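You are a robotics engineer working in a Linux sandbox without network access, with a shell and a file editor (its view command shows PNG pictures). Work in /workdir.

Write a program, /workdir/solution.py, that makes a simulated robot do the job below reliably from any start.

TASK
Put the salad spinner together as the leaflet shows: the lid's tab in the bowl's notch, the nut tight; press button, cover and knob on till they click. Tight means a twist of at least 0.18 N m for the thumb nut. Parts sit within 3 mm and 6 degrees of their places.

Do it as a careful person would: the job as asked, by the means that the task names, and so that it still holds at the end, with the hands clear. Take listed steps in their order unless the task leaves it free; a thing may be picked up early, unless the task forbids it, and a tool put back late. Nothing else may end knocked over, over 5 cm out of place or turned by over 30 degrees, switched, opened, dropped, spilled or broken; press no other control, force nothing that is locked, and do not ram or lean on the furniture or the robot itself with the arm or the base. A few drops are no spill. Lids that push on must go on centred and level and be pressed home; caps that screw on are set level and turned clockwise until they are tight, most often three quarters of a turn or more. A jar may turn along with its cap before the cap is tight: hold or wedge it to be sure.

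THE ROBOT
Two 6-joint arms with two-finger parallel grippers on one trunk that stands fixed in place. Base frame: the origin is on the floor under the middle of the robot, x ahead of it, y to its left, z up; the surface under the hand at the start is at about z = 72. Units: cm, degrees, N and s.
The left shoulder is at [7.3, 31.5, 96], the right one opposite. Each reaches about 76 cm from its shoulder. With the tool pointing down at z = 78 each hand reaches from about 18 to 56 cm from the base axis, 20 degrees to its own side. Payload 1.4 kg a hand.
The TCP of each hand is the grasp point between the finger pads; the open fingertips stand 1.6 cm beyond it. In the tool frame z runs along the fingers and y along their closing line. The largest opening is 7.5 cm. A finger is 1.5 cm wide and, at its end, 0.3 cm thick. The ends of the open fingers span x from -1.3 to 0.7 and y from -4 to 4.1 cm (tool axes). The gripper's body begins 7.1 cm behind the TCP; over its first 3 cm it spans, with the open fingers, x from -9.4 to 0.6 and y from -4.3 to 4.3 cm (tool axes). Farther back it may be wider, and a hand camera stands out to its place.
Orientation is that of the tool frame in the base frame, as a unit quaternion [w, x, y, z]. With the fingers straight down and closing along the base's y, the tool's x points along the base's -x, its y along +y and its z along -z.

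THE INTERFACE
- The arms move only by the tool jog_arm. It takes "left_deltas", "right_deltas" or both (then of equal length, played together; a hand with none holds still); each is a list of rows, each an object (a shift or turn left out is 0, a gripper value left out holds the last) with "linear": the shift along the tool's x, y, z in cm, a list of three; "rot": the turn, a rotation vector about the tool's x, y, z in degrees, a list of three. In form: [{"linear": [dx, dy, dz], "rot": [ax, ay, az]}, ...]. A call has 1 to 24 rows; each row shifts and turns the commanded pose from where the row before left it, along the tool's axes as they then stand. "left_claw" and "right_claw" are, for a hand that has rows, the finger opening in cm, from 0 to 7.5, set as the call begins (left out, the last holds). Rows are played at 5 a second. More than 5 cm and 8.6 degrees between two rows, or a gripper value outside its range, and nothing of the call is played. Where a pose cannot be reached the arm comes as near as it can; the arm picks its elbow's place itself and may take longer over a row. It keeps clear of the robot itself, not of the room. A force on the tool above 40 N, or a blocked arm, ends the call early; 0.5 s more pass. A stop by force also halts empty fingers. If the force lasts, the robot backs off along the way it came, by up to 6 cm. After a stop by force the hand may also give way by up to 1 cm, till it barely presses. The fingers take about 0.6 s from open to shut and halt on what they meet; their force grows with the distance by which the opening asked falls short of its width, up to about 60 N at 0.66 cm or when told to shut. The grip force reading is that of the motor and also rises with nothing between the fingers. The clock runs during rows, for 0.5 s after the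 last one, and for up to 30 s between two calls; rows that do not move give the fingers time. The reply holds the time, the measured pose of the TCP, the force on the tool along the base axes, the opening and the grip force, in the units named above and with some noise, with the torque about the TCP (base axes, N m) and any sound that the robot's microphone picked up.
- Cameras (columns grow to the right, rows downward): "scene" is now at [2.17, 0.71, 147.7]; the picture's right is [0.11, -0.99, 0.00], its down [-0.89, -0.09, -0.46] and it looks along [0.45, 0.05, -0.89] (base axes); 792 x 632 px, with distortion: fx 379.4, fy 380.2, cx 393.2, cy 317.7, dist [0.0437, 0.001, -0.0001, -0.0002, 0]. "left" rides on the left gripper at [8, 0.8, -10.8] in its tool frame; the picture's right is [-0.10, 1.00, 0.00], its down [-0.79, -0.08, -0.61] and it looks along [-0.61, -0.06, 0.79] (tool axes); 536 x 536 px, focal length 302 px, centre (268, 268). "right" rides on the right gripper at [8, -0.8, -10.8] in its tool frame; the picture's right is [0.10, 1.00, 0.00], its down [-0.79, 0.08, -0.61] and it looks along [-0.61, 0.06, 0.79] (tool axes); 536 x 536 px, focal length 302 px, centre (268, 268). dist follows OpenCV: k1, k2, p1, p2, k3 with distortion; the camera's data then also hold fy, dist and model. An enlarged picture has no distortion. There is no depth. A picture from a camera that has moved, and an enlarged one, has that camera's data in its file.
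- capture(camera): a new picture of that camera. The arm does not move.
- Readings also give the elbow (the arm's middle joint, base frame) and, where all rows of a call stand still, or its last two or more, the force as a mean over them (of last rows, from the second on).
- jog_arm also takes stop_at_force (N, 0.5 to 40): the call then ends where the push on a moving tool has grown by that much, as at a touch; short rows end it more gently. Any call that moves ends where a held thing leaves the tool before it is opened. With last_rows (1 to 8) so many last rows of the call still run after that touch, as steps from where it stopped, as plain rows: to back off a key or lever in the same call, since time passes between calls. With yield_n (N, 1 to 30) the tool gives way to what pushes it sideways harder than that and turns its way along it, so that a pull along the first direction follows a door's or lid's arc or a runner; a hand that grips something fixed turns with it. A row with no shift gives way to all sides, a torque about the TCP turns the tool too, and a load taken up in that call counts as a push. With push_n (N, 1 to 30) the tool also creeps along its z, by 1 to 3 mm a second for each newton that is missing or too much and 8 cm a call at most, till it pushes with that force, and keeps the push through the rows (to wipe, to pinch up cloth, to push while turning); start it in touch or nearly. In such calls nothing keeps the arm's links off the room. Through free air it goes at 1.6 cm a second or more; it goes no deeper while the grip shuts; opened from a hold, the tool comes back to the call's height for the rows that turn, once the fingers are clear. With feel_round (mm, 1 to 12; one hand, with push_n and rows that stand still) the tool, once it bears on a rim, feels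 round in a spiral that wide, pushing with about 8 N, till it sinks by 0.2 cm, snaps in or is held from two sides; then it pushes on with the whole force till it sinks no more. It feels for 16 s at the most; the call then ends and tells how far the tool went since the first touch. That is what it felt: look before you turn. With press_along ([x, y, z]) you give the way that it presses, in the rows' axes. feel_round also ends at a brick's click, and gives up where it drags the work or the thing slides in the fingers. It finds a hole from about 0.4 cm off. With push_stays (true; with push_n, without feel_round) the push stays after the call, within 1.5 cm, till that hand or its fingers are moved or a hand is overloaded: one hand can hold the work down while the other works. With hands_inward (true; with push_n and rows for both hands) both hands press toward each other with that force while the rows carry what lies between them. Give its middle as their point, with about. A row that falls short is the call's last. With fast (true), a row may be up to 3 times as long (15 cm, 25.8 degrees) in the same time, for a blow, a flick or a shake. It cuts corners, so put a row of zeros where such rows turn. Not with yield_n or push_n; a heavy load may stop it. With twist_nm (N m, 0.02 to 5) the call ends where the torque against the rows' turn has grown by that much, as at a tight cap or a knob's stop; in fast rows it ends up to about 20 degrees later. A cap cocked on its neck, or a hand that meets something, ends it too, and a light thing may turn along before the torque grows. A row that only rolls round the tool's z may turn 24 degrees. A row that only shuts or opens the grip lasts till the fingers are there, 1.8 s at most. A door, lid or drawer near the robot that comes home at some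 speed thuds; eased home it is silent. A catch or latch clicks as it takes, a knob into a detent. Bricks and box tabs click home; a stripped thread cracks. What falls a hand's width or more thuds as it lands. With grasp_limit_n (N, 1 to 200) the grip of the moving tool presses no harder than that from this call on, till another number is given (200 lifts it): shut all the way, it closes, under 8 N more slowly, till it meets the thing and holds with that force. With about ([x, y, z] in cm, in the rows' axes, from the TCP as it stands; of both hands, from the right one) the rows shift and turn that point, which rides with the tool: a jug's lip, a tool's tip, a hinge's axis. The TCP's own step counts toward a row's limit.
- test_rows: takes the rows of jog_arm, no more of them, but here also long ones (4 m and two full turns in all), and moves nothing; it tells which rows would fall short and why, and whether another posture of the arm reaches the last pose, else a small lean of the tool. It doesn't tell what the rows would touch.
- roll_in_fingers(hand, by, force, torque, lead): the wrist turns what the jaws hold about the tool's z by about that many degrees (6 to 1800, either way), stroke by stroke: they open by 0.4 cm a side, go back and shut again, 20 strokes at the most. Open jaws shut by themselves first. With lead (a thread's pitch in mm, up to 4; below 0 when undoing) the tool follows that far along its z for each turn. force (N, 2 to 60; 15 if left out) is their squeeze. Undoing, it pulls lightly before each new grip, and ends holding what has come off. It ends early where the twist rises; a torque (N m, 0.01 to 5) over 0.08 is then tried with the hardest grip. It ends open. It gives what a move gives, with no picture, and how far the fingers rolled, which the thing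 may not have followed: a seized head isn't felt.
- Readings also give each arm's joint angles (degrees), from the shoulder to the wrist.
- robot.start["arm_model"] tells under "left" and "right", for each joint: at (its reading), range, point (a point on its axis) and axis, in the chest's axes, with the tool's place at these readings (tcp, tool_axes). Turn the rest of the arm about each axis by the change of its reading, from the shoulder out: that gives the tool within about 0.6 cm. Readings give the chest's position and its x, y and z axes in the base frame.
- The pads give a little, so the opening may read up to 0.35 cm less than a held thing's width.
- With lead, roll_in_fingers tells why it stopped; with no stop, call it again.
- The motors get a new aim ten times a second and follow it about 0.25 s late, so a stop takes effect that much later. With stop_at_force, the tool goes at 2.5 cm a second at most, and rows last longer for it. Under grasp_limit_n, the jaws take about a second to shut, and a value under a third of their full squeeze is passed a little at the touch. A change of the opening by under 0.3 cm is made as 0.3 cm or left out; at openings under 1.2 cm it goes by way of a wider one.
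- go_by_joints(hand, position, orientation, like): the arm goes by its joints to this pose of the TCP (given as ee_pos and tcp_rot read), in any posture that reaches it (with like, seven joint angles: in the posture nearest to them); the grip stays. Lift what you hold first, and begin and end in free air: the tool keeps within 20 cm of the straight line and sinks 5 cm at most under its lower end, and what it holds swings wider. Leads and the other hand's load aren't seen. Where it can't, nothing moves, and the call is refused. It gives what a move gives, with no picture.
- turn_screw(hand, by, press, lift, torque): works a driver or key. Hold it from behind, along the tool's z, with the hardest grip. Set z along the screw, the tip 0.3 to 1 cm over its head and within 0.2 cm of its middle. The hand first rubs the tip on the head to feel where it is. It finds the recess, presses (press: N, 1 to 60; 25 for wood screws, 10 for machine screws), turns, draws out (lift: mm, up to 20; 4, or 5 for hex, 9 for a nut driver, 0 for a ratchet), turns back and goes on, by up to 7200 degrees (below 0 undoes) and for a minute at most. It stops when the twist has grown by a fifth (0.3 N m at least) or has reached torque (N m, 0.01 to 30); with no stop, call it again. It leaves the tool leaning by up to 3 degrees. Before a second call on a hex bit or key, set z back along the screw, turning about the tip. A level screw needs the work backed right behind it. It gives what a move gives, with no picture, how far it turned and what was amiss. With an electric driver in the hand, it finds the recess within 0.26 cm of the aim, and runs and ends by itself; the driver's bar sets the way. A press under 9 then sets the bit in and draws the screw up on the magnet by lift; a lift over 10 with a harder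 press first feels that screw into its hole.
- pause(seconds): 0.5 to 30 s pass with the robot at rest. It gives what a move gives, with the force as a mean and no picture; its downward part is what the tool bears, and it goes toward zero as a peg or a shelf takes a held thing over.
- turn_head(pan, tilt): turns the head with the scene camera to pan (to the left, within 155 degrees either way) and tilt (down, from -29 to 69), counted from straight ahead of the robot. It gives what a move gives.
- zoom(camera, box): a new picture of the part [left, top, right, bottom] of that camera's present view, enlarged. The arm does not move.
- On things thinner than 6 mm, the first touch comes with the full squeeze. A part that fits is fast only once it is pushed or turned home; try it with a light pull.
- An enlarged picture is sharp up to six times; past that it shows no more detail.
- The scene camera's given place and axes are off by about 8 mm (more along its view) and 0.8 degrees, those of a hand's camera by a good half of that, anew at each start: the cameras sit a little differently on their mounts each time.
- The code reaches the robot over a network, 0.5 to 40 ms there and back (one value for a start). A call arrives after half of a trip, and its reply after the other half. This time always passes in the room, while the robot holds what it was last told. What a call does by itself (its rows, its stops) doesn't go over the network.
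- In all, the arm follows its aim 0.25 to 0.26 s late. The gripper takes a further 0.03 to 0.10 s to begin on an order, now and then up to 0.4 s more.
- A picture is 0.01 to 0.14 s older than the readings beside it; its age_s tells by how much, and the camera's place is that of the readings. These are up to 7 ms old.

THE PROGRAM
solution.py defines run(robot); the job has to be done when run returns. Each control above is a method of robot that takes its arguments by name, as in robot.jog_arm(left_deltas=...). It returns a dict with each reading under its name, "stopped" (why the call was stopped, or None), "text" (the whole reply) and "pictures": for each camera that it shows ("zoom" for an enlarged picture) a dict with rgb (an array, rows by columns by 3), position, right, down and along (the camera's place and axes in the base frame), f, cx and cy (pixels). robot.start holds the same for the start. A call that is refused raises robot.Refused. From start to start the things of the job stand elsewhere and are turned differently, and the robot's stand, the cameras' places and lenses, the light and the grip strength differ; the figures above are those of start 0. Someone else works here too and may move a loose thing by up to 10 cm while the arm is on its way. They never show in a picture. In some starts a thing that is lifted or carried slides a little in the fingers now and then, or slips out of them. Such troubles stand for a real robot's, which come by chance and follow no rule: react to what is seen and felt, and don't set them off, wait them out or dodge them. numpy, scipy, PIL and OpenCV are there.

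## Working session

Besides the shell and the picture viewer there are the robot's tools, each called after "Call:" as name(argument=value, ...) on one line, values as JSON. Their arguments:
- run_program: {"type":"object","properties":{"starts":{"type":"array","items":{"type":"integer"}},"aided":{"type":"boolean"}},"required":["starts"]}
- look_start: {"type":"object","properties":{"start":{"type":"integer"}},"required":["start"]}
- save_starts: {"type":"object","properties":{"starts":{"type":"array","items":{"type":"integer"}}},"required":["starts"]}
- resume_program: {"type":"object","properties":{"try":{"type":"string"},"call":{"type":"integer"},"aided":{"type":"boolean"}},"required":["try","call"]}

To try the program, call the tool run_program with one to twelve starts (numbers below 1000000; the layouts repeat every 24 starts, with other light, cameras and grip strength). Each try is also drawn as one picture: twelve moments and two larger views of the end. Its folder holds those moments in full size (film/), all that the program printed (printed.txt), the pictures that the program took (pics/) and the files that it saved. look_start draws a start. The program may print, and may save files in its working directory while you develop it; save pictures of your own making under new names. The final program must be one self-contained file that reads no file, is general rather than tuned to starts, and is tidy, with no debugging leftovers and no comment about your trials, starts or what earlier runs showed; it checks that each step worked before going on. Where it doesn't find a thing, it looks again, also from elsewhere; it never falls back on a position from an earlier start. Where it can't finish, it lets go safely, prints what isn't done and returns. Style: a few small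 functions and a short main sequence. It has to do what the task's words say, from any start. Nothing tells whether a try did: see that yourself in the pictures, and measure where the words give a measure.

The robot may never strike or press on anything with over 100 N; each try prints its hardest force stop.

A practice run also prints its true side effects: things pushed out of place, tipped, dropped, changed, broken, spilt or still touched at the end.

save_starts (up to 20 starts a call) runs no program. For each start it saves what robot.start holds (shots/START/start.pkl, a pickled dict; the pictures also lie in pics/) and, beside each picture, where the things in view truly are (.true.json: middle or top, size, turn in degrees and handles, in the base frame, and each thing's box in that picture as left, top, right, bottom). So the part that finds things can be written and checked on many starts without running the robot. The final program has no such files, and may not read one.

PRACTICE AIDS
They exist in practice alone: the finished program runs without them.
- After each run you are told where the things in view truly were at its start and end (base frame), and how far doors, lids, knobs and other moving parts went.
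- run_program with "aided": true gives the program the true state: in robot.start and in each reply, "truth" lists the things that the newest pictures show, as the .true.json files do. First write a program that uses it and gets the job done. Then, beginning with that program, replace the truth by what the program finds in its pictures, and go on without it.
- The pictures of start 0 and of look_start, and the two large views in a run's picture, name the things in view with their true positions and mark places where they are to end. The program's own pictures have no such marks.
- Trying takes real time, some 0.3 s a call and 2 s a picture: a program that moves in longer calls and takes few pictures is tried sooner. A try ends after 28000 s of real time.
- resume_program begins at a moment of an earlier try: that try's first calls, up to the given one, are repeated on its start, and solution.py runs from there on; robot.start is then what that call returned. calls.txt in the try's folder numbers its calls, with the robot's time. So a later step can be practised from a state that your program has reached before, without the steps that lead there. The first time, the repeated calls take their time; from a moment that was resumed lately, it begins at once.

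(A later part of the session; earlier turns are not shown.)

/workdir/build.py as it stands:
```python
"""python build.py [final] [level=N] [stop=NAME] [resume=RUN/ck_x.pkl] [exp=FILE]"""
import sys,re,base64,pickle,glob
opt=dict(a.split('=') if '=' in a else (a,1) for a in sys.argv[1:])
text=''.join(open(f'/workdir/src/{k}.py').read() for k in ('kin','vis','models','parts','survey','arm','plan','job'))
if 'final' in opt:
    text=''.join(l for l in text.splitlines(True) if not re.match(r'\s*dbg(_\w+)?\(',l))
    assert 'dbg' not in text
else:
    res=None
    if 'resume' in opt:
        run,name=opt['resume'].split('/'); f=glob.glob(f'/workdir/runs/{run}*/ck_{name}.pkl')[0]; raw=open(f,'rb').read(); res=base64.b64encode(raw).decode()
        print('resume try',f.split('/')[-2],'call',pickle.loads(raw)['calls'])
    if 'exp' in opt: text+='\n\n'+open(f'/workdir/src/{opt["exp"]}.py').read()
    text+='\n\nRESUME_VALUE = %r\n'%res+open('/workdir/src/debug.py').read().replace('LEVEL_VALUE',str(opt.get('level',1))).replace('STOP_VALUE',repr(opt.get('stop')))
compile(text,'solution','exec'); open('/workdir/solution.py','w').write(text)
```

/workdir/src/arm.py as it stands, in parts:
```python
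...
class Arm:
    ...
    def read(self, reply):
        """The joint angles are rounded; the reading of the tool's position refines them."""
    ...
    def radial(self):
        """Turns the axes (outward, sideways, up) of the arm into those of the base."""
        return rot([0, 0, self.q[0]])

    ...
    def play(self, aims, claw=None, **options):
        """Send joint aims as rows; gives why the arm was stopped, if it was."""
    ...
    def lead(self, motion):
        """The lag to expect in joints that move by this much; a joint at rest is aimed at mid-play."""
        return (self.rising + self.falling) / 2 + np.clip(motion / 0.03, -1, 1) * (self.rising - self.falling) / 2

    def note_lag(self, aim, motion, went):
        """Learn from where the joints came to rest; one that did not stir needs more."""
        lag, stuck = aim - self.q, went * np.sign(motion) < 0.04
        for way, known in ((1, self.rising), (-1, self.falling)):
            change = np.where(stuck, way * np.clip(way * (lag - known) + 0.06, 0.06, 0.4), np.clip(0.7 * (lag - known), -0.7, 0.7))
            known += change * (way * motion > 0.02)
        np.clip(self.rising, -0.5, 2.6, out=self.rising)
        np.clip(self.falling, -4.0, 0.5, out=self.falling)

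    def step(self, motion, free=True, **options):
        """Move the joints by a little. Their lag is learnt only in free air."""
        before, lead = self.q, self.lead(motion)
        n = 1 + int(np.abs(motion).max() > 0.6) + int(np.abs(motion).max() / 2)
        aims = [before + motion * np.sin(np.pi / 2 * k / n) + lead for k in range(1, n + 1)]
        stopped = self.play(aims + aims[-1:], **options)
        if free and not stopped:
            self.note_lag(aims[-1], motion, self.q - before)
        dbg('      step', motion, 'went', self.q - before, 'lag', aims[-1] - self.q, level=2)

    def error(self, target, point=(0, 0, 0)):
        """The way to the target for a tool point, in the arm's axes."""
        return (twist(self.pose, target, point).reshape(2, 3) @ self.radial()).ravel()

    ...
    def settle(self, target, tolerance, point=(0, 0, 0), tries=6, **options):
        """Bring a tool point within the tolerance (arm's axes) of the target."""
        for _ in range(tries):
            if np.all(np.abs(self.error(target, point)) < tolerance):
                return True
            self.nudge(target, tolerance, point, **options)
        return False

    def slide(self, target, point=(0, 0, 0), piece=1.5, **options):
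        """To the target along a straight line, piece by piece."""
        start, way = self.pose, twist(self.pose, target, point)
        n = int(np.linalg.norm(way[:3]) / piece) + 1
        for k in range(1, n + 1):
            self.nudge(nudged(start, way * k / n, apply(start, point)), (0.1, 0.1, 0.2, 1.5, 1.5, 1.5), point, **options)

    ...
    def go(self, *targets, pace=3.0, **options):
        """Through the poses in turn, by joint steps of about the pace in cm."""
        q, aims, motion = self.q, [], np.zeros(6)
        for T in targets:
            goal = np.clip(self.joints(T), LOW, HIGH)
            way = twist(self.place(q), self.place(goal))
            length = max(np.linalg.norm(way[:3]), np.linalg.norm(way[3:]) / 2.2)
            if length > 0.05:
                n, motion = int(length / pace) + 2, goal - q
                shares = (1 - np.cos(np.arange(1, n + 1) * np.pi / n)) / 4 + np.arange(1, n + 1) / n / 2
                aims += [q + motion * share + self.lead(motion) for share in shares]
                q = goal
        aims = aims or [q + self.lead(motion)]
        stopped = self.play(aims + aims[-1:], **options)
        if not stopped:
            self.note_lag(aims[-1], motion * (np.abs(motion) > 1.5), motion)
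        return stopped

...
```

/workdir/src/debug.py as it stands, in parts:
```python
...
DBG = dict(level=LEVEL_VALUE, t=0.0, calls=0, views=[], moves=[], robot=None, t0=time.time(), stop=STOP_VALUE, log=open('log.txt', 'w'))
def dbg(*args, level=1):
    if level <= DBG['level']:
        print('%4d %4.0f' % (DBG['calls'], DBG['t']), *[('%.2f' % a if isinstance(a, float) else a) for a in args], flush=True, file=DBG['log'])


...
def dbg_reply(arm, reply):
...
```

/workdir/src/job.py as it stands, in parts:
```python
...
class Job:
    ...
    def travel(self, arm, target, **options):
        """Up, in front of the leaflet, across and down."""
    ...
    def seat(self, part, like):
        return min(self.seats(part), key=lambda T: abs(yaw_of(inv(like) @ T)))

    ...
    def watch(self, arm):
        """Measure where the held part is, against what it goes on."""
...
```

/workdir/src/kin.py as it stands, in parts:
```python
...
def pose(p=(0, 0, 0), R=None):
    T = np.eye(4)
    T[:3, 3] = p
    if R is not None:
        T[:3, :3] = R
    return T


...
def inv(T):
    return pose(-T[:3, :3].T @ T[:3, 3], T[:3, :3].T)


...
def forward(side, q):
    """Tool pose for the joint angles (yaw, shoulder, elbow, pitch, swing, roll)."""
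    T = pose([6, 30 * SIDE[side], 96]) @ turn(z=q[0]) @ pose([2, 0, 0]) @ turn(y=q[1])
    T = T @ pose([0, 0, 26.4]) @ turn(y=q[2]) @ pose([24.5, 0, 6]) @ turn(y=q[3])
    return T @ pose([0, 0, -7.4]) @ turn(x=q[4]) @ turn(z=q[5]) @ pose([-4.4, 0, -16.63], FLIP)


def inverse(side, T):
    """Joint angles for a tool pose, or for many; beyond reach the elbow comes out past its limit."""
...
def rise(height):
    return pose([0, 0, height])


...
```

```bash
cd /workdir && grep 'TRIAL' runs/018_start1/log.txt | cut -c1-200; awk '$1>=300 && $1<=385' runs/018_start1/log.txt | grep -v '  held 0\|mate' | cut -c1-160
```

```text
 310  350 TRIAL -0.10 0 calls 17 from [-0.1  -0.01  1.71 -0.26  1.8  -0.81] to [ 0.08 -0.01  1.13] read [ 0.19 -0.04 -0.59] [-3.6, 1.2, 0.3]
 363  390 TRIAL -0.20 0 calls 51 from [-0.45  0.    1.42 -0.9   4.42  0.64] to [ 0.2  -0.    1.53] read [ 0.73 -0.04  0.07] [-3.3, 2.6, 0.1]
 416  432 TRIAL 0 0 calls 51 from [-0.   -0.05  1.73 -0.84  2.26  0.14] to [0.3  0.04 1.35] read [ 0.28  0.   -0.5 ] [-6.0, 3.5, 0.6]
 469  474 TRIAL 0.10 0 calls 51 from [ 0.14  0.    1.77 -0.41  2.25 -1.36] to [0.46 0.02 1.57] read [ 0.31 -0.01 -0.31] [-3.2, 1.7, 0.8]
 522  516 TRIAL -0.10 0.05 calls 51 from [-0.05  0.08  1.69 -0.58  3.43 -0.21] to [0.02 0.1  1.13] read [ 0.1   0.01 -0.55] [-6.9, 3.2, -0.2]
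 575  557 TRIAL -0.10 -0.05 calls 51 from [-0.15 -0.04  1.65 -1.2   2.33 -0.58] to [ 0.15 -0.04  1.26] read [ 0.31 -0.03 -0.49] [-1.9, 0.8, 1.6]
 628  598 TRIAL -0.10 0.10 calls 51 from [ 0.07  0.12  2.11 -0.71  2.84  0.26] to [0.31 0.09 1.75] read [ 0.25 -0.02 -0.47] [-4.8, 1.9, -1.0]
 681  640 TRIAL -0.10 -0.10 calls 51 from [ 0.01 -0.21  1.86 -1.83  4.41 -0.32] to [ 0.32 -0.28  1.8 ] read [ 0.29 -0.   -0.24] [-4.3, 2.4, 0.2]
 734  681 TRIAL -0.30 0 calls 51 from [-0.21 -0.02  1.63 -1.33  4.48  1.04] to [ 0.17 -0.04  1.38] read [ 0.42 -0.   -0.25] [-3.6, 2.4, -0.2]
 787  722 TRIAL -0.10 0 calls 51 from [-0.1  -0.11  1.39 -0.37  2.93 -1.75] to [0.37 0.08 1.4 ] read [ 0.48 -0.   -0.1 ] [-2.8, 1.1, 1.2]
 300  344   lid 0.77 [ 0.05  0.09  0.   -0.01 -0.02 -0.36]
 301  344   align [ 0.02  0.11 -0.06  0.43 -1.84  0.79]
 302  345       step [0.   0.   0.   0.   0.34 0.  ] went [-0.01 -0.1   0.   -0.    0.5   0.  ] lag [ 0.01 -0.69  0.22 -0.56  0.93  0.1 ]
 303  346       step [0.   0.13 0.   0.   0.   0.52] went [-0.01  0.1  -0.01 -0.01 -0.07  0.29] lag [ 0.01  1.14  0.23 -0.55  0.29  1.06]
 304  347       step [ 0.    0.    0.    0.    0.   -0.22] went [ 0.02 -0.04 -0.08  0.04 -0.02 -0.19] lag [-0.02 -0.74  0.31 -0.6   0.24 -0.67]
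 305  348       step [0.   0.13 0.   0.   0.   0.  ] went [ 0.    0.08 -0.01  0.    0.   -0.  ] lag [-0.    1.18  0.23 -0.57  0.21  0.17]
 306  348   lid 0.79 [ 0.02  0.03  0.    0.11 -0.06 -0.34]
 307  348   align [ 0.    0.01 -0.06  0.26 -1.8   0.81]
 308  350       sink [ 0.    0.88  0.   -0.62  0.    0.  ] went [-0.04  0.72  0.02 -0.79  0.02 -0.  ]
 309  350   lid 0.79 [-0.03 -0.04 -0.01  0.03  0.   -0.38]
 310  350 TRIAL -0.10 0 calls 17 from [-0.1  -0.01  1.71 -0.26  1.8  -0.81] to [ 0.08 -0.01  1.13] read [ 0.19 -0.04 -0.59] [-3.6, 1.2, 0.3]
 311  352       sink [ 0.   -1.02  0.    0.47  0.    0.  ] went [ 0.01 -0.61 -0.21  1.1   0.   -0.  ]
 312  353       step [ 0.   -0.43  0.   -0.25  0.15  0.5 ] went [ 0.   -0.21 -0.09 -0.09  0.3   0.7 ] lag [-0.   -2.9   0.32 -1.86  0.83  0.79]
 313  353   lid 0.79 [ 0.08  0.01  0.19 -0.05 -0.24 -0.16]
 314  353   align [-0.11  0.   -0.09  0.42 -1.89  0.13]
 315  355       step [0.   0.   0.   0.25 0.   0.  ] went [ 0.07  0.02  0.01  0.09 -0.21 -0.1 ] lag [-0.07 -0.86  0.22  0.74  0.37  0.19]
 316  356       step [0.   0.   0.   0.14 0.   0.  ] went [-0.02 -0.01  0.01  0.01 -0.    0.  ] lag [ 0.02 -0.83  0.22  0.82  0.17  0.09]
 317  357       step [0.   0.   0.   0.11 0.   0.  ] went [-0.02  0.07 -0.12  0.49 -0.01  0.  ] lag [ 0.02 -0.91  0.34  0.5   0.17  0.09]
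 318  358       step [ 0.    0.    0.   -0.29  0.   -0.32] went [-0.05 -0.01 -0.   -0.2   0.11 -0.6 ] lag [ 0.05 -0.82  0.23 -1.91  0.05 -0.38]
 319  358   lid 0.79 [-0.04 -0.04 -0.09  0.03  0.07 -0.44]
 320  358   align [ 0.02 -0.06 -0.11  0.15 -2.18  0.68]
 321  359       step [0.   0.   0.   0.   0.   0.74] went [-0.    0.03 -0.03 -0.05 -0.    0.9 ] lag [ 0.   -0.86  0.25 -0.59  0.16  0.69]
 322  360       step [ 0.    0.    0.    0.    0.   -0.17] went [-0.03  0.04 -0.07  0.02 -0.01 -0.1 ] lag [ 0.03 -0.87  0.29 -0.65  0.17 -0.53]
 323  361       step [ 0.    0.    0.    0.    0.   -0.43] went [ 0.05 -0.01 -0.01 -0.   -0.09 -0.5 ] lag [-0.05 -0.82  0.24 -0.63  0.25 -0.44]
 324  362       step [0.   0.14 0.   0.   0.   0.27] went [-0.    0.07 -0.01  0.   -0.    0.3 ] lag [ 0.    1.24  0.24 -0.64  0.16  0.71]
 325  362   lid 0.80 [-0.04 -0.02 -0.09 -0.08  0.18 -0.37]
 326  362   align [-0.04 -0.03 -0.17  0.38 -2.02  0.48]
 327  364       step [0.   0.18 0.   0.   0.   0.31] went [ 0.01  0.02  0.   -0.01  0.    0.1 ] lag [-0.01  1.37  0.22 -0.63  0.16  0.93]
 328  364       step [0.   0.16 0.   0.   0.   0.29] went [ 0.02  0.4   0.03  0.03 -0.02  0.51] lag [-0.02  1.19  0.2  -0.66  0.19  0.65]
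 329  365       step [ 0.   -0.27  0.    0.    0.    0.  ] went [-0.06 -0.62 -0.03 -0.03  0.11 -0.1 ] lag [ 0.06 -2.48  0.26 -0.61  0.05  0.23]
 330  366       step [0.   0.38 0.   0.   0.   0.  ] went [ 0.08  0.18 -0.    0.01 -0.11  0.  ] lag [-0.08  1.46  0.23 -0.64  0.27  0.13]
 331  366   lid 0.79 [ 0.01  0.04 -0.    0.02  0.02 -0.34]
 332  366   align [-0.06  0.01 -0.19  0.64 -1.97 -0.08]
 333  368       step [0.  0.2 0.  0.  0.  0. ] went [-0.    0.22  0.   -0.01 -0.    0.  ] lag [ 0.    1.38  0.22 -0.63  0.16  0.13]
 334  369       step [ 0.    0.    0.    0.    0.   -0.16] went [-0.06 -0.05 -0.07  0.01  0.11 -0.1 ] lag [ 0.06 -0.55  0.29 -0.65  0.05 -0.52]
 335  370       step [ 0.    0.    0.    0.    0.   -0.36] went [ 0.02 -0.02 -0.02 -0.01 -0.09 -0.4 ] lag [-0.02 -0.58  0.24 -0.62  0.26 -0.46]
 336  370       step [0.   0.   0.   0.16 0.   0.  ] went [ 0.05 -0.02  0.01  0.52 -0.01  0.  ] lag [-0.05 -0.58  0.22  0.25  0.18  0.12]
 337  370   lid 0.79 [-0.   -0.01  0.07 -0.02 -0.04 -0.36]
 338  370   align [ 0.15 -0.04  0.02  0.41 -2.58  0.23]
 339  372       step [ 0.    0.    0.   -0.35  0.    0.5 ] went [-0.1   0.04 -0.29 -0.31  0.1   0.4 ] lag [ 0.1  -0.64  0.52 -1.92  0.06  0.82]
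 340  373       step [ 0.    0.    0.    0.27  0.   -0.69] went [ 0.04 -0.03 -0.02  0.3  -0.09 -0.5 ] lag [-0.04 -0.57  0.24  0.34  0.25 -0.65]
 341  374       step [0.   0.13 0.   0.   0.   0.  ] went [ 0.03  0.5   0.    0.   -0.02  0.11] lag [-0.03  1.01  0.22 -0.79  0.18 -0.01]
 342  375       step [ 0.   -0.38  0.    0.    0.    0.  ] went [ 0.   -0.15 -0.29 -0.02  0.1  -0.  ] lag [-0.   -2.82  0.52 -0.77  0.06  0.1 ]
 343  375   lid 0.77 [ 0.05 -0.03  0.08 -0.   -0.14 -0.34]
 344  375   align [-0.04 -0.05  0.1   0.41 -2.44  0.22]
 345  376       step [0.   0.   0.   0.   0.   0.58] went [ 0.08  0.09 -0.11  0.   -0.08  0.39] lag [-0.08 -0.9   0.33 -0.78  0.24  0.97]
 346  377       step [ 0.   -0.16  0.    0.22  0.    0.75] went [-0.02 -0.14 -0.01  0.21  0.09  0.9 ] lag [ 0.02 -2.77  0.23  0.35  0.07  0.77]
 347  378       step [0. 0. 0. 0. 0. 0.] went [-0.01  0.1  -0.59  0.01 -0.1  -0.1 ] lag [ 0.01 -0.92  0.82 -0.79  0.27  0.23]
 348  379       step [ 0.    0.17  0.    0.5   0.   -0.37] went [-0.01  0.61 -0.89  1.01 -0.   -0.4 ] lag [ 0.01  0.69  1.12 -0.16  0.17 -0.57]
 349  379   lid 0.78 [-0.06  0.03 -0.14  0.04  0.18 -0.42]
 350  379   align [-0.14  0.01 -0.18  0.8  -2.56 -0.34]
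 351  381       step [0.   0.15 0.   0.22 0.   0.  ] went [-0.03  0.67 -1.1   0.72 -0.01  0.  ] lag [ 0.03  0.29  1.32 -0.5   0.17  0.12]
 352  382       step [ 0.    0.    0.    0.41  0.   -0.53] went [ 0.05 -0.07 -0.59  0.19  0.02 -0.5 ] lag [-0.05 -1.09  0.82 -0.14  0.15 -0.6 ]
 353  383       step [0.   0.36 0.   0.7  0.   0.65] went [ 0.03  0.1  -0.02  0.27  0.01  0.5 ] lag [-0.03  0.71  0.25  0.23  0.15  0.97]
 354  384       step [0.   0.28 0.   0.44 0.   0.51] went [-0.03 -0.    0.    0.11 -0.01  0.4 ] lag [0.03 0.91 0.22 0.43 0.17 1.04]
 355  384   lid 0.78 [-0.    0.02 -0.   -0.01  0.03 -0.39]
 356  384   align [-0.23  0.04 -0.32  0.96 -2.82 -0.69]
 357  385       step [ 0.    0.27  0.    0.39  0.   -0.46] went [-0.02  0.1   0.    0.   -0.   -0.4 ] lag [ 0.02  1.14  0.22  0.72  0.17 -0.66]
 358  386       step [ 0.    0.17  0.    0.38  0.   -0.26] went [ 0.01  0.18 -0.01  0.4   0.   -0.5 ] lag [-0.01  1.07  0.24  0.72  0.16 -0.4 ]
 359  387       step [0.   0.   0.   0.   0.   0.32] went [ 0.05 -0.06 -0.67  0.01 -0.02  0.4 ] lag [-0.05 -0.79  0.89 -0.6   0.18  0.92]
 360  388       step [0.   0.37 0.   0.53 0.   0.42] went [-0.01  0.63 -0.12  1.12  0.03  0.39] lag [0.01 0.82 0.34 0.13 0.14 0.98]
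 361  390       sink [ 0.    0.88  0.   -0.62  0.    0.  ] went [-0.03  0.25 -0.21 -1.54 -0.01  0.  ]
 362  390   lid 0.79 [-0.   -0.03 -0.04 -0.03  0.01 -0.37]
 363  390 TRIAL -0.20 0 calls 51 from [-0.45  0.    1.42 -0.9   4.42  0.64] to [ 0.2  -0.    1.53] read [ 0.73 -0.04  0.07] [-3.3, 2.6, 0.1]
 364  392       sink [ 0.   -1.01  0.    0.45  0.    0.  ] went [ 0.01 -0.5  -1.09  0.91  0.   -0.  ]
 365  394       step [ 0.   -2.5   5.77 -3.9  -0.21 -0.87] went [ 0.04 -2.44  5.1  -3.88 -0.32 -0.8 ] lag [-0.04 -2.83  1.91 -1.93 -0.44 -0.55]
 366  394   lid 0.79 [ 0.05 -0.01  0.2  -0.12 -0.18 -0.46]
 367  394   align [-0.25  0.   -0.58  0.76 -1.24 -0.53]
 368  395       step [0.   0.55 0.   0.32 0.   0.  ] went [-0.03  0.23  0.09  0.17  0.12 -0.01] lag [0.03 1.22 0.37 0.46 0.08 0.23]
 369  396       step [0.   0.31 0.   0.   0.   0.  ] went [-0.02  0.47 -0.13  0.09 -0.01  0.  ] lag [ 0.02  0.96  0.58 -0.84  0.21  0.22]
 370  397       step [ 0.   0.   0.   0.   0.  -0.2] went [ 0.01 -0.05 -0.06  0.01  0.   -0.1 ] lag [-0.01 -0.85  0.52 -0.77  0.2  -0.63]
 371  398       step [0.   0.   0.   0.09 0.   0.  ] went [ 0.03 -0.05  0.06 -0.02  0.01 -0.  ] lag [-0.03 -0.85  0.4   0.53  0.19  0.19]
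 372  398   lid 0.78 [-0.03  0.04 -0.09  0.16  0.06 -0.43]
 373  398   align [-0.09 -0.01 -0.08  0.71 -1.95 -0.28]
 374  400       step [0.  0.  0.  0.2 0.  0. ] went [ 0.03 -0.   -0.02  0.18 -0.02  0.11] lag [-0.03 -0.89  0.47  0.6   0.22  0.08]
 375  400       step [0.   0.   0.   0.   0.   0.26] went [-0.02  0.    0.02 -0.08 -0.01  0.4 ] lag [ 0.02 -0.9   0.44 -0.58  0.21  0.82]
 376  402       step [ 0.    0.    0.    0.    0.   -0.43] went [-0.03  0.04 -0.1   0.08  0.02 -0.41] lag [ 0.03 -0.94  0.56 -0.74  0.18 -0.62]
 377  402       step [ 0.    0.    0.    0.    0.   -0.25] went [ 0.06 -0.05  0.01  0.04 -0.01 -0.1 ] lag [-0.06 -0.85  0.45 -0.7   0.21 -0.77]
 378  402   lid 0.80 [ 0.02  0.01  0.03 -0.03  0.01 -0.35]
 379  402   align [-0.04 -0.02 -0.1   0.69 -2.06 -0.15]
 380  404       step [0.   0.   0.   0.   0.   0.26] went [ 0.02 -0.02  0.02 -0.07  0.    0.3 ] lag [-0.02 -0.88  0.44 -0.6   0.19  0.82]
 381  405       step [0.   0.   0.   0.15 0.   0.16] went [-0.09  0.02 -0.03  0.46  0.    0.4 ] lag [ 0.09 -0.92  0.49  0.29  0.2   0.6 ]
 382  406       step [ 0.    0.    0.   -0.29  0.   -1.23] went [ 0.02  0.05 -0.09 -0.22  0.01 -1.2 ] lag [-0.02 -0.95  0.55 -2.    0.19 -0.76]
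 383  407       step [0.   0.   0.   0.   0.   0.24] went [ 0.   -0.07  0.11 -0.11  0.    0.1 ] lag [-0.   -0.83  0.35 -0.69  0.2   0.81]
 384  407   lid 0.81 [-0.   -0.07  0.   -0.05 -0.05 -0.33]
 385  407   align [ 0.02 -0.08 -0.11  0.47 -2.16  0.39]
```

```bash
cd /workdir && python - <<'E'
s=open('/workdir/src/arm.py').read()
old=s[s.index("    def note_lag("):s.index("    def step(")]
s=s.replace(old,'''    def note_lag(self, aim, motion, went):
        """Learn from where the joints came to rest: one that did not stir needs more, one that crept was not at mid-play."""
        lag, stuck = aim - self.q, went * np.sign(motion) < 0.04
        for way, known in ((1, self.rising), (-1, self.falling)):
            change = np.where(stuck, way * np.clip(way * (lag - known) + 0.06, 0.06, 0.4), np.clip(0.6 * (lag - known), -0.7, 0.7))
            known += change * (way * motion > 0.02) + 0.4 * (lag - known) * ((motion == 0) & (way * went > 0.17))
        middle, half = (self.rising + self.falling) / 2, np.maximum((self.rising - self.falling) / 2, 0.35)
        self.rising, self.falling = np.minimum(middle + half, 2.8), np.maximum(middle - half, -4.2)

''')
s=s.replace("self.note_lag(aims[-1], motion * (np.abs(motion) > 1.5), motion)","motion = motion * (np.abs(motion) > 1.5)\n            self.note_lag(aims[-1], motion, motion)")
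open('/workdir/src/arm.py','w').write(s)
E
cat > src/exp_ins.py <<'E'
def resync(arm):
    T = forward(arm.side, arm.q + arm.lead(np.zeros(6)))
    x, y, z, w = Rotation.from_matrix(T[:3, :3]).as_quat()
    r = arm.read(arm.robot.go_by_joints(hand=arm.side, position=T[:3, 3].tolist(), orientation=[w, x, y, z]))
    arm.aim = T; dbg_reply(arm, r); dbg('resync lag', inverse(arm.side, T) - arm.q)

def experiment(job):
    move = job.move; arm = move.arm; part = arm.load
    arm.falling[2] = 0.2
    job.travel(arm, rise(part.gates[0][0] + 2) @ move.goal @ inv(arm.held))
    job.watch(arm)
    h = 1.4
    for dr, dt, n, w in [(-0.1,0.2,5,3),(0.2,-0.1,5,3),(-0.3,-0.1,8,4),(0,0.3,3,4),(0,0,5,2)]:
        limits = np.array([0.08, 0.05, 0.12, 2, 2, 1.5]); point = arm.held[:3, 3]
        arm.slide(rise(h + 0.7) @ move.goal @ inv(arm.held), point)
        c0 = DBG['calls']
        for k in range(4):
            job.watch(arm); move.goal = job.seat(part, move.goal)
            target = pose(arm.radial() @ [dr, dt, h + 0.2]) @ move.goal @ inv(arm.held)
            e = arm.error(target, point); dbg('  align', e)
            if np.all(np.abs(e) < 1.3 * limits): break
            arm.settle(target, limits, point, tries=2)
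        a = -arm.error(move.goal @ inv(arm.held), point); T0 = arm.pose; t0 = DBG['t']
        r = arm.read(arm.robot.jog_arm(left_deltas=[{'linear': [0, 0, 0]}] * 2, push_n=n, feel_round=w, press_along=(-arm.pose[2, :3]).tolist())); dbg_reply(arm, r)
        went = -arm.error(T0, point)[:3]
        job.watch(arm); move.goal = job.seat(part, move.goal)
        dbg('TRIAL', dr, dt, n, w, 'time', DBG['t'] - t0, 'from', a, 'to', -arm.error(move.goal @ inv(arm.held), point), 'read', went, DBG['moves'][-1]['ft_force'])
        up = arm.pose[2, :3] * 0.6
        r = arm.read(arm.robot.jog_arm(left_deltas=[{'linear': up.tolist()}] * 7)); dbg_reply(arm, r)
        resync(arm); job.watch(arm)
E
python build.py resume=017/held_small_gear level=2 exp=exp_ins
```

```text
resume try 017_start1 call 287
```

Call:
resume_program(try="017_start1", call=287)

```text
start 1: the program ran to its end; ended at 467 s after 102 calls; force stops 0; side effects: sp pinion is still touched; picture: runs/019_start1/film.png
truly, at the start (base frame, cm): spinner basket middle [55.0, -19.8, 76.5], turned -90.0 degrees; drive plate middle [61.4, -40.7, 75.2], turned 12.0 degrees; spinner lid middle [56.0, 27.3, 76.0], turned -91.0 degrees; bearing bush middle [40.0, 21.3, 73.5], turned 5.0 degrees; small gear middle [39.4, 28.9, 73.6], turned 3.0 degrees; large gear middle [37.4, 36.5, 74.6], turned 102.0 degrees; crank arm middle [38.7, -26.1, 74.1], turned 97.0 degrees; brake button middle [40.1, 47.1, 74.0], turned 83.0 degrees; gear cover middle [35.4, -2.0, 73.6], turned -58.0 degrees; thumb nut middle [36.6, -39.2, 73.5], turned 119.0 degrees; left drying board middle [51.8, 32.4, 72.4], turned -91.0 degrees; spinner bowl middle [55.0, 3.0, 76.9], turned -90.0 degrees; right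 drying board middle [50.6, -29.8, 72.4], turned -90.0 degrees
truly, at the end (base frame, cm): spinner basket middle [55.0, 2.9, 76.6], turned -50.0 degrees; drive plate middle [54.9, 2.9, 82.3], turned 61.0 degrees; spinner lid middle [54.9, 2.9, 84.4], turned -89.0 degrees; bearing bush middle [55.0, 2.9, 82.4], turned -59.0 degrees; small gear middle [54.8, 3.0, 84.3], turned -29.0 degrees; large gear middle [37.4, 36.5, 74.6], turned 102.0 degrees; crank arm middle [38.7, -26.1, 74.1], turned 97.0 degrees; gear cover middle [35.4, -2.0, 73.6], turned -58.0 degrees; thumb nut middle [36.6, -39.2, 73.5], turned 119.0 degrees; crank knob middle [63.6, 40.3, 74.0], turned -68.0 degrees; spinner bowl middle [55.1, 2.8, 76.9], turned -89.0 degrees; salad spinner leaflet middle [84.4, 7.7, 85.3], turned -91.0 degrees; left drying board middle [51.8, 32.4, 72.4], turned -91.0 degrees; right drying board middle [50.6, -29.8, 72.4], turned -90.0 degrees
real time 199 s, cpu 14 s, calls 389
```

```bash
cd /workdir && grep 'TRIAL\|REPLY\|resync\|align\|lid 0' runs/019_start1/log.txt | cut -c1-330
```

```text
 289  335   lid 0.77 [-0.05 -0.1   0.13 -0.03 -0.02 -0.54]
 294  339   lid 0.77 [ 0.02  0.03 -0.08 -0.05  0.11 -0.52]
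 295  339   align [-0.54  0.25 -1.19  0.37 -0.12 -0.03]
 298  342   lid 0.78 [-0.01 -0.05  0.07  0.02 -0.08 -0.49]
 299  342   align [-0.03  0.02 -0.01 -0.19 -2.02 -0.19]
 300  350    REPLY stopped in row 2 (left hand): it sank and bears again, or is held from two sides; the commanded pose is now the measured one ['the left tool went since the first touch: [0.52, -0.33, -1.86]', 'stopped in row 2 (left hand): it sank and bears again, or is held from two sides; the commanded pose is now the measur
 301  350   lid 0.72 [-0.11  0.15 -0.02  0.03  0.09 -0.08]
 302  350 TRIAL -0.10 0.20 5 3 time 8.00 from [-0.07  0.18  1.61  0.19  2.02  0.19] to [ 2.18  0.12 -0.47  0.01 -3.84  0.51] read [ 2.06 -0.   -2.06] [-0.7, 0.4, 3.2]
 304  353 resync lag [-0.03 -0.93  0.72 -1.18  0.24 -0.02]
 305  353   lid 0.76 [ 0.   -0.03  0.07 -0.07 -0.12 -0.15]
 309  356   lid 0.79 [-0.03  0.04 -0.03  0.04  0.08 -0.19]
 310  356   align [-0.04 -0.1  -0.58  0.73 -1.68  0.19]
 313  359   lid 0.81 [-0.01  0.05 -0.11  0.17  0.07 -0.23]
 314  359   align [-0.24 -0.05 -0.44  1.13 -1.46  0.77]
 317  361   lid 0.78 [ 0.06 -0.05  0.1  -0.2  -0.11 -0.05]
 318  361   align [-0.15  0.01 -0.01  1.57 -1.96  0.16]
 321  364   lid 0.79 [-0.04 -0.06  0.    0.16 -0.07 -0.17]
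 322  364   align [ 0.19  0.01  0.08  1.73 -2.79 -0.01]
 325  385    REPLY None ['the left tool went since the first touch: [0.0, 0.0, -0.24]'] [0.7, 0.5, 4.6]
 326  385   lid 0.77 [ 0.14 -0.18 -0.11  0.    0.21 -0.21]
 327  385 TRIAL 0.20 -0.10 5 3 time 18.80 from [ 0.25 -0.09  1.61 -1.63  2.22 -0.17] to [ 0.42 -0.08  0.48 -1.46 -0.9  -0.05] read [ 0.4  -0.05 -1.25] [0.7, 0.5, 4.6]
 329  388 resync lag [-0.01 -0.35  0.32 -0.31  0.07  0.09]
 330  388   lid 0.78 [-0.09  0.1   0.27 -0.14 -0.35 -0.13]
 333  389   lid 0.78 [ 0.04  0.12 -0.1   0.18  0.11 -0.03]
 334  389   align [-0.39 -0.16 -0.87  0.85 -0.52 -0.25]
 337  392   lid 0.78 [ 0.    0.    0.02 -0.15  0.09 -0.02]
 338  392   align [-0.06 -0.04  0.05  1.14 -1.92  0.03]
 339  399    REPLY stopped in row 2 (left hand): it sank and bears again, or is held from two sides; the commanded pose is now the measured one ['the left tool went since the first touch: [-0.01, 0.02, -0.53]', 'stopped in row 2 (left hand): it sank and bears again, or is held from two sides; the commanded pose is now the measur
 340  399   lid 0.75 [ 0.14 -0.13 -0.13  0.12  0.04 -0.16]
 341  399 TRIAL -0.30 -0.10 8 4 time 7.40 from [-0.24 -0.06  1.55 -1.14  1.92 -0.03] to [ 0.35 -0.04 -0.1  -0.4  -0.76 -0.38] read [ 0.78 -0.02 -1.79] [-2.1, 1.1, 3.8]
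 343  402 resync lag [-0.02 -0.43  0.36 -0.55  0.14  0.04]
 344  402   lid 0.76 [ 0.   -0.03  0.05 -0.06 -0.08 -0.15]
 347  404   lid 0.78 [-0.02 -0.    0.07  0.06 -0.03 -0.1 ]
 348  404   align [ 0.12  0.22 -0.33 -0.44 -8.6   0.1 ]
 351  407   lid 0.76 [-0.02 -0.06 -0.17 -0.03  0.13 -0.09]
 352  407   align [-0.08  0.04 -0.16 -0.7  -3.91 -0.92]
 355  409   lid 0.77 [ 0.01  0.04  0.07  0.03 -0.03 -0.22]
 356  409   align [-0.03 -0.03  0.02 -1.23 -4.08 -0.41]
 359  412   lid 0.79 [ 0.01  0.01 -0.   -0.1   0.01 -0.08]
 360  412   align [-0.04 -0.    0.03 -1.07 -4.1  -0.62]
 363  432    REPLY None ['the left tool went since the first touch: [0.41, -0.05, -0.06]'] [-4.1, 3.0, 4.4]
 364  432   lid 0.77 [-0.07 -0.03 -0.18  0.21  0.17  0.25]
 365  432 TRIAL 0 0.30 3 4 time 18.00 from [0.03 0.3  1.57 1.13 4.11 0.53] to [ 0.89  0.43  1.41  0.86 -0.51 -0.88] read [ 0.83  0.09 -0.33] [-4.1, 3.0, 4.4]
 367  435 resync lag [-0.05 -0.27  0.3  -0.46  0.05  0.04]
 368  435   lid 0.79 [ 0.06 -0.02  0.17 -0.1  -0.24  0.32]
 371  437   lid 0.77 [ 0.03  0.    0.1  -0.29  0.03  0.36]
 372  437   align [-0.13 -0.08 -0.75  0.38 -0.9  -0.63]
 375  440   lid 0.76 [ 0.03  0.09 -0.12  0.09  0.08  0.42]
 376  440   align [-0.03  0.09 -0.06  0.6  -1.37  0.16]
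 378  441   lid 0.76 [ 0.05  0.08  0.03  0.14 -0.1   0.58]
 379  441   align [-0.04  0.09 -0.06  0.61 -1.38  0.13]
 381  443   lid 0.76 [ 0.01  0.01 -0.    0.02 -0.03  0.61]
 382  443   align [-0.05  0.06 -0.06  0.57 -1.39  0.1 ]
 383  463    REPLY None ['the left tool went since the first touch: [0.03, 0.0, -0.06]'] [0.1, -0.2, 5.5]
 384  463   lid 0.74 [-0.15 -0.32 -0.13  0.02  0.31  0.13]
 385  463 TRIAL 0 0 5 2 time 20.20 from [ 0.05 -0.06  1.66 -0.57  1.39 -0.1 ] to [ 0.55 -0.03 -0.14 -0.02 -1.09  0.62] read [ 0.56 -0.31 -1.94] [0.1, -0.2, 5.5]
 387  466 resync lag [-0.06 -0.32  0.19 -0.1   0.1   0.08]
 388  466   lid 0.75 [-0.04  0.16  0.12 -0.07 -0.21  0.3 ]
```

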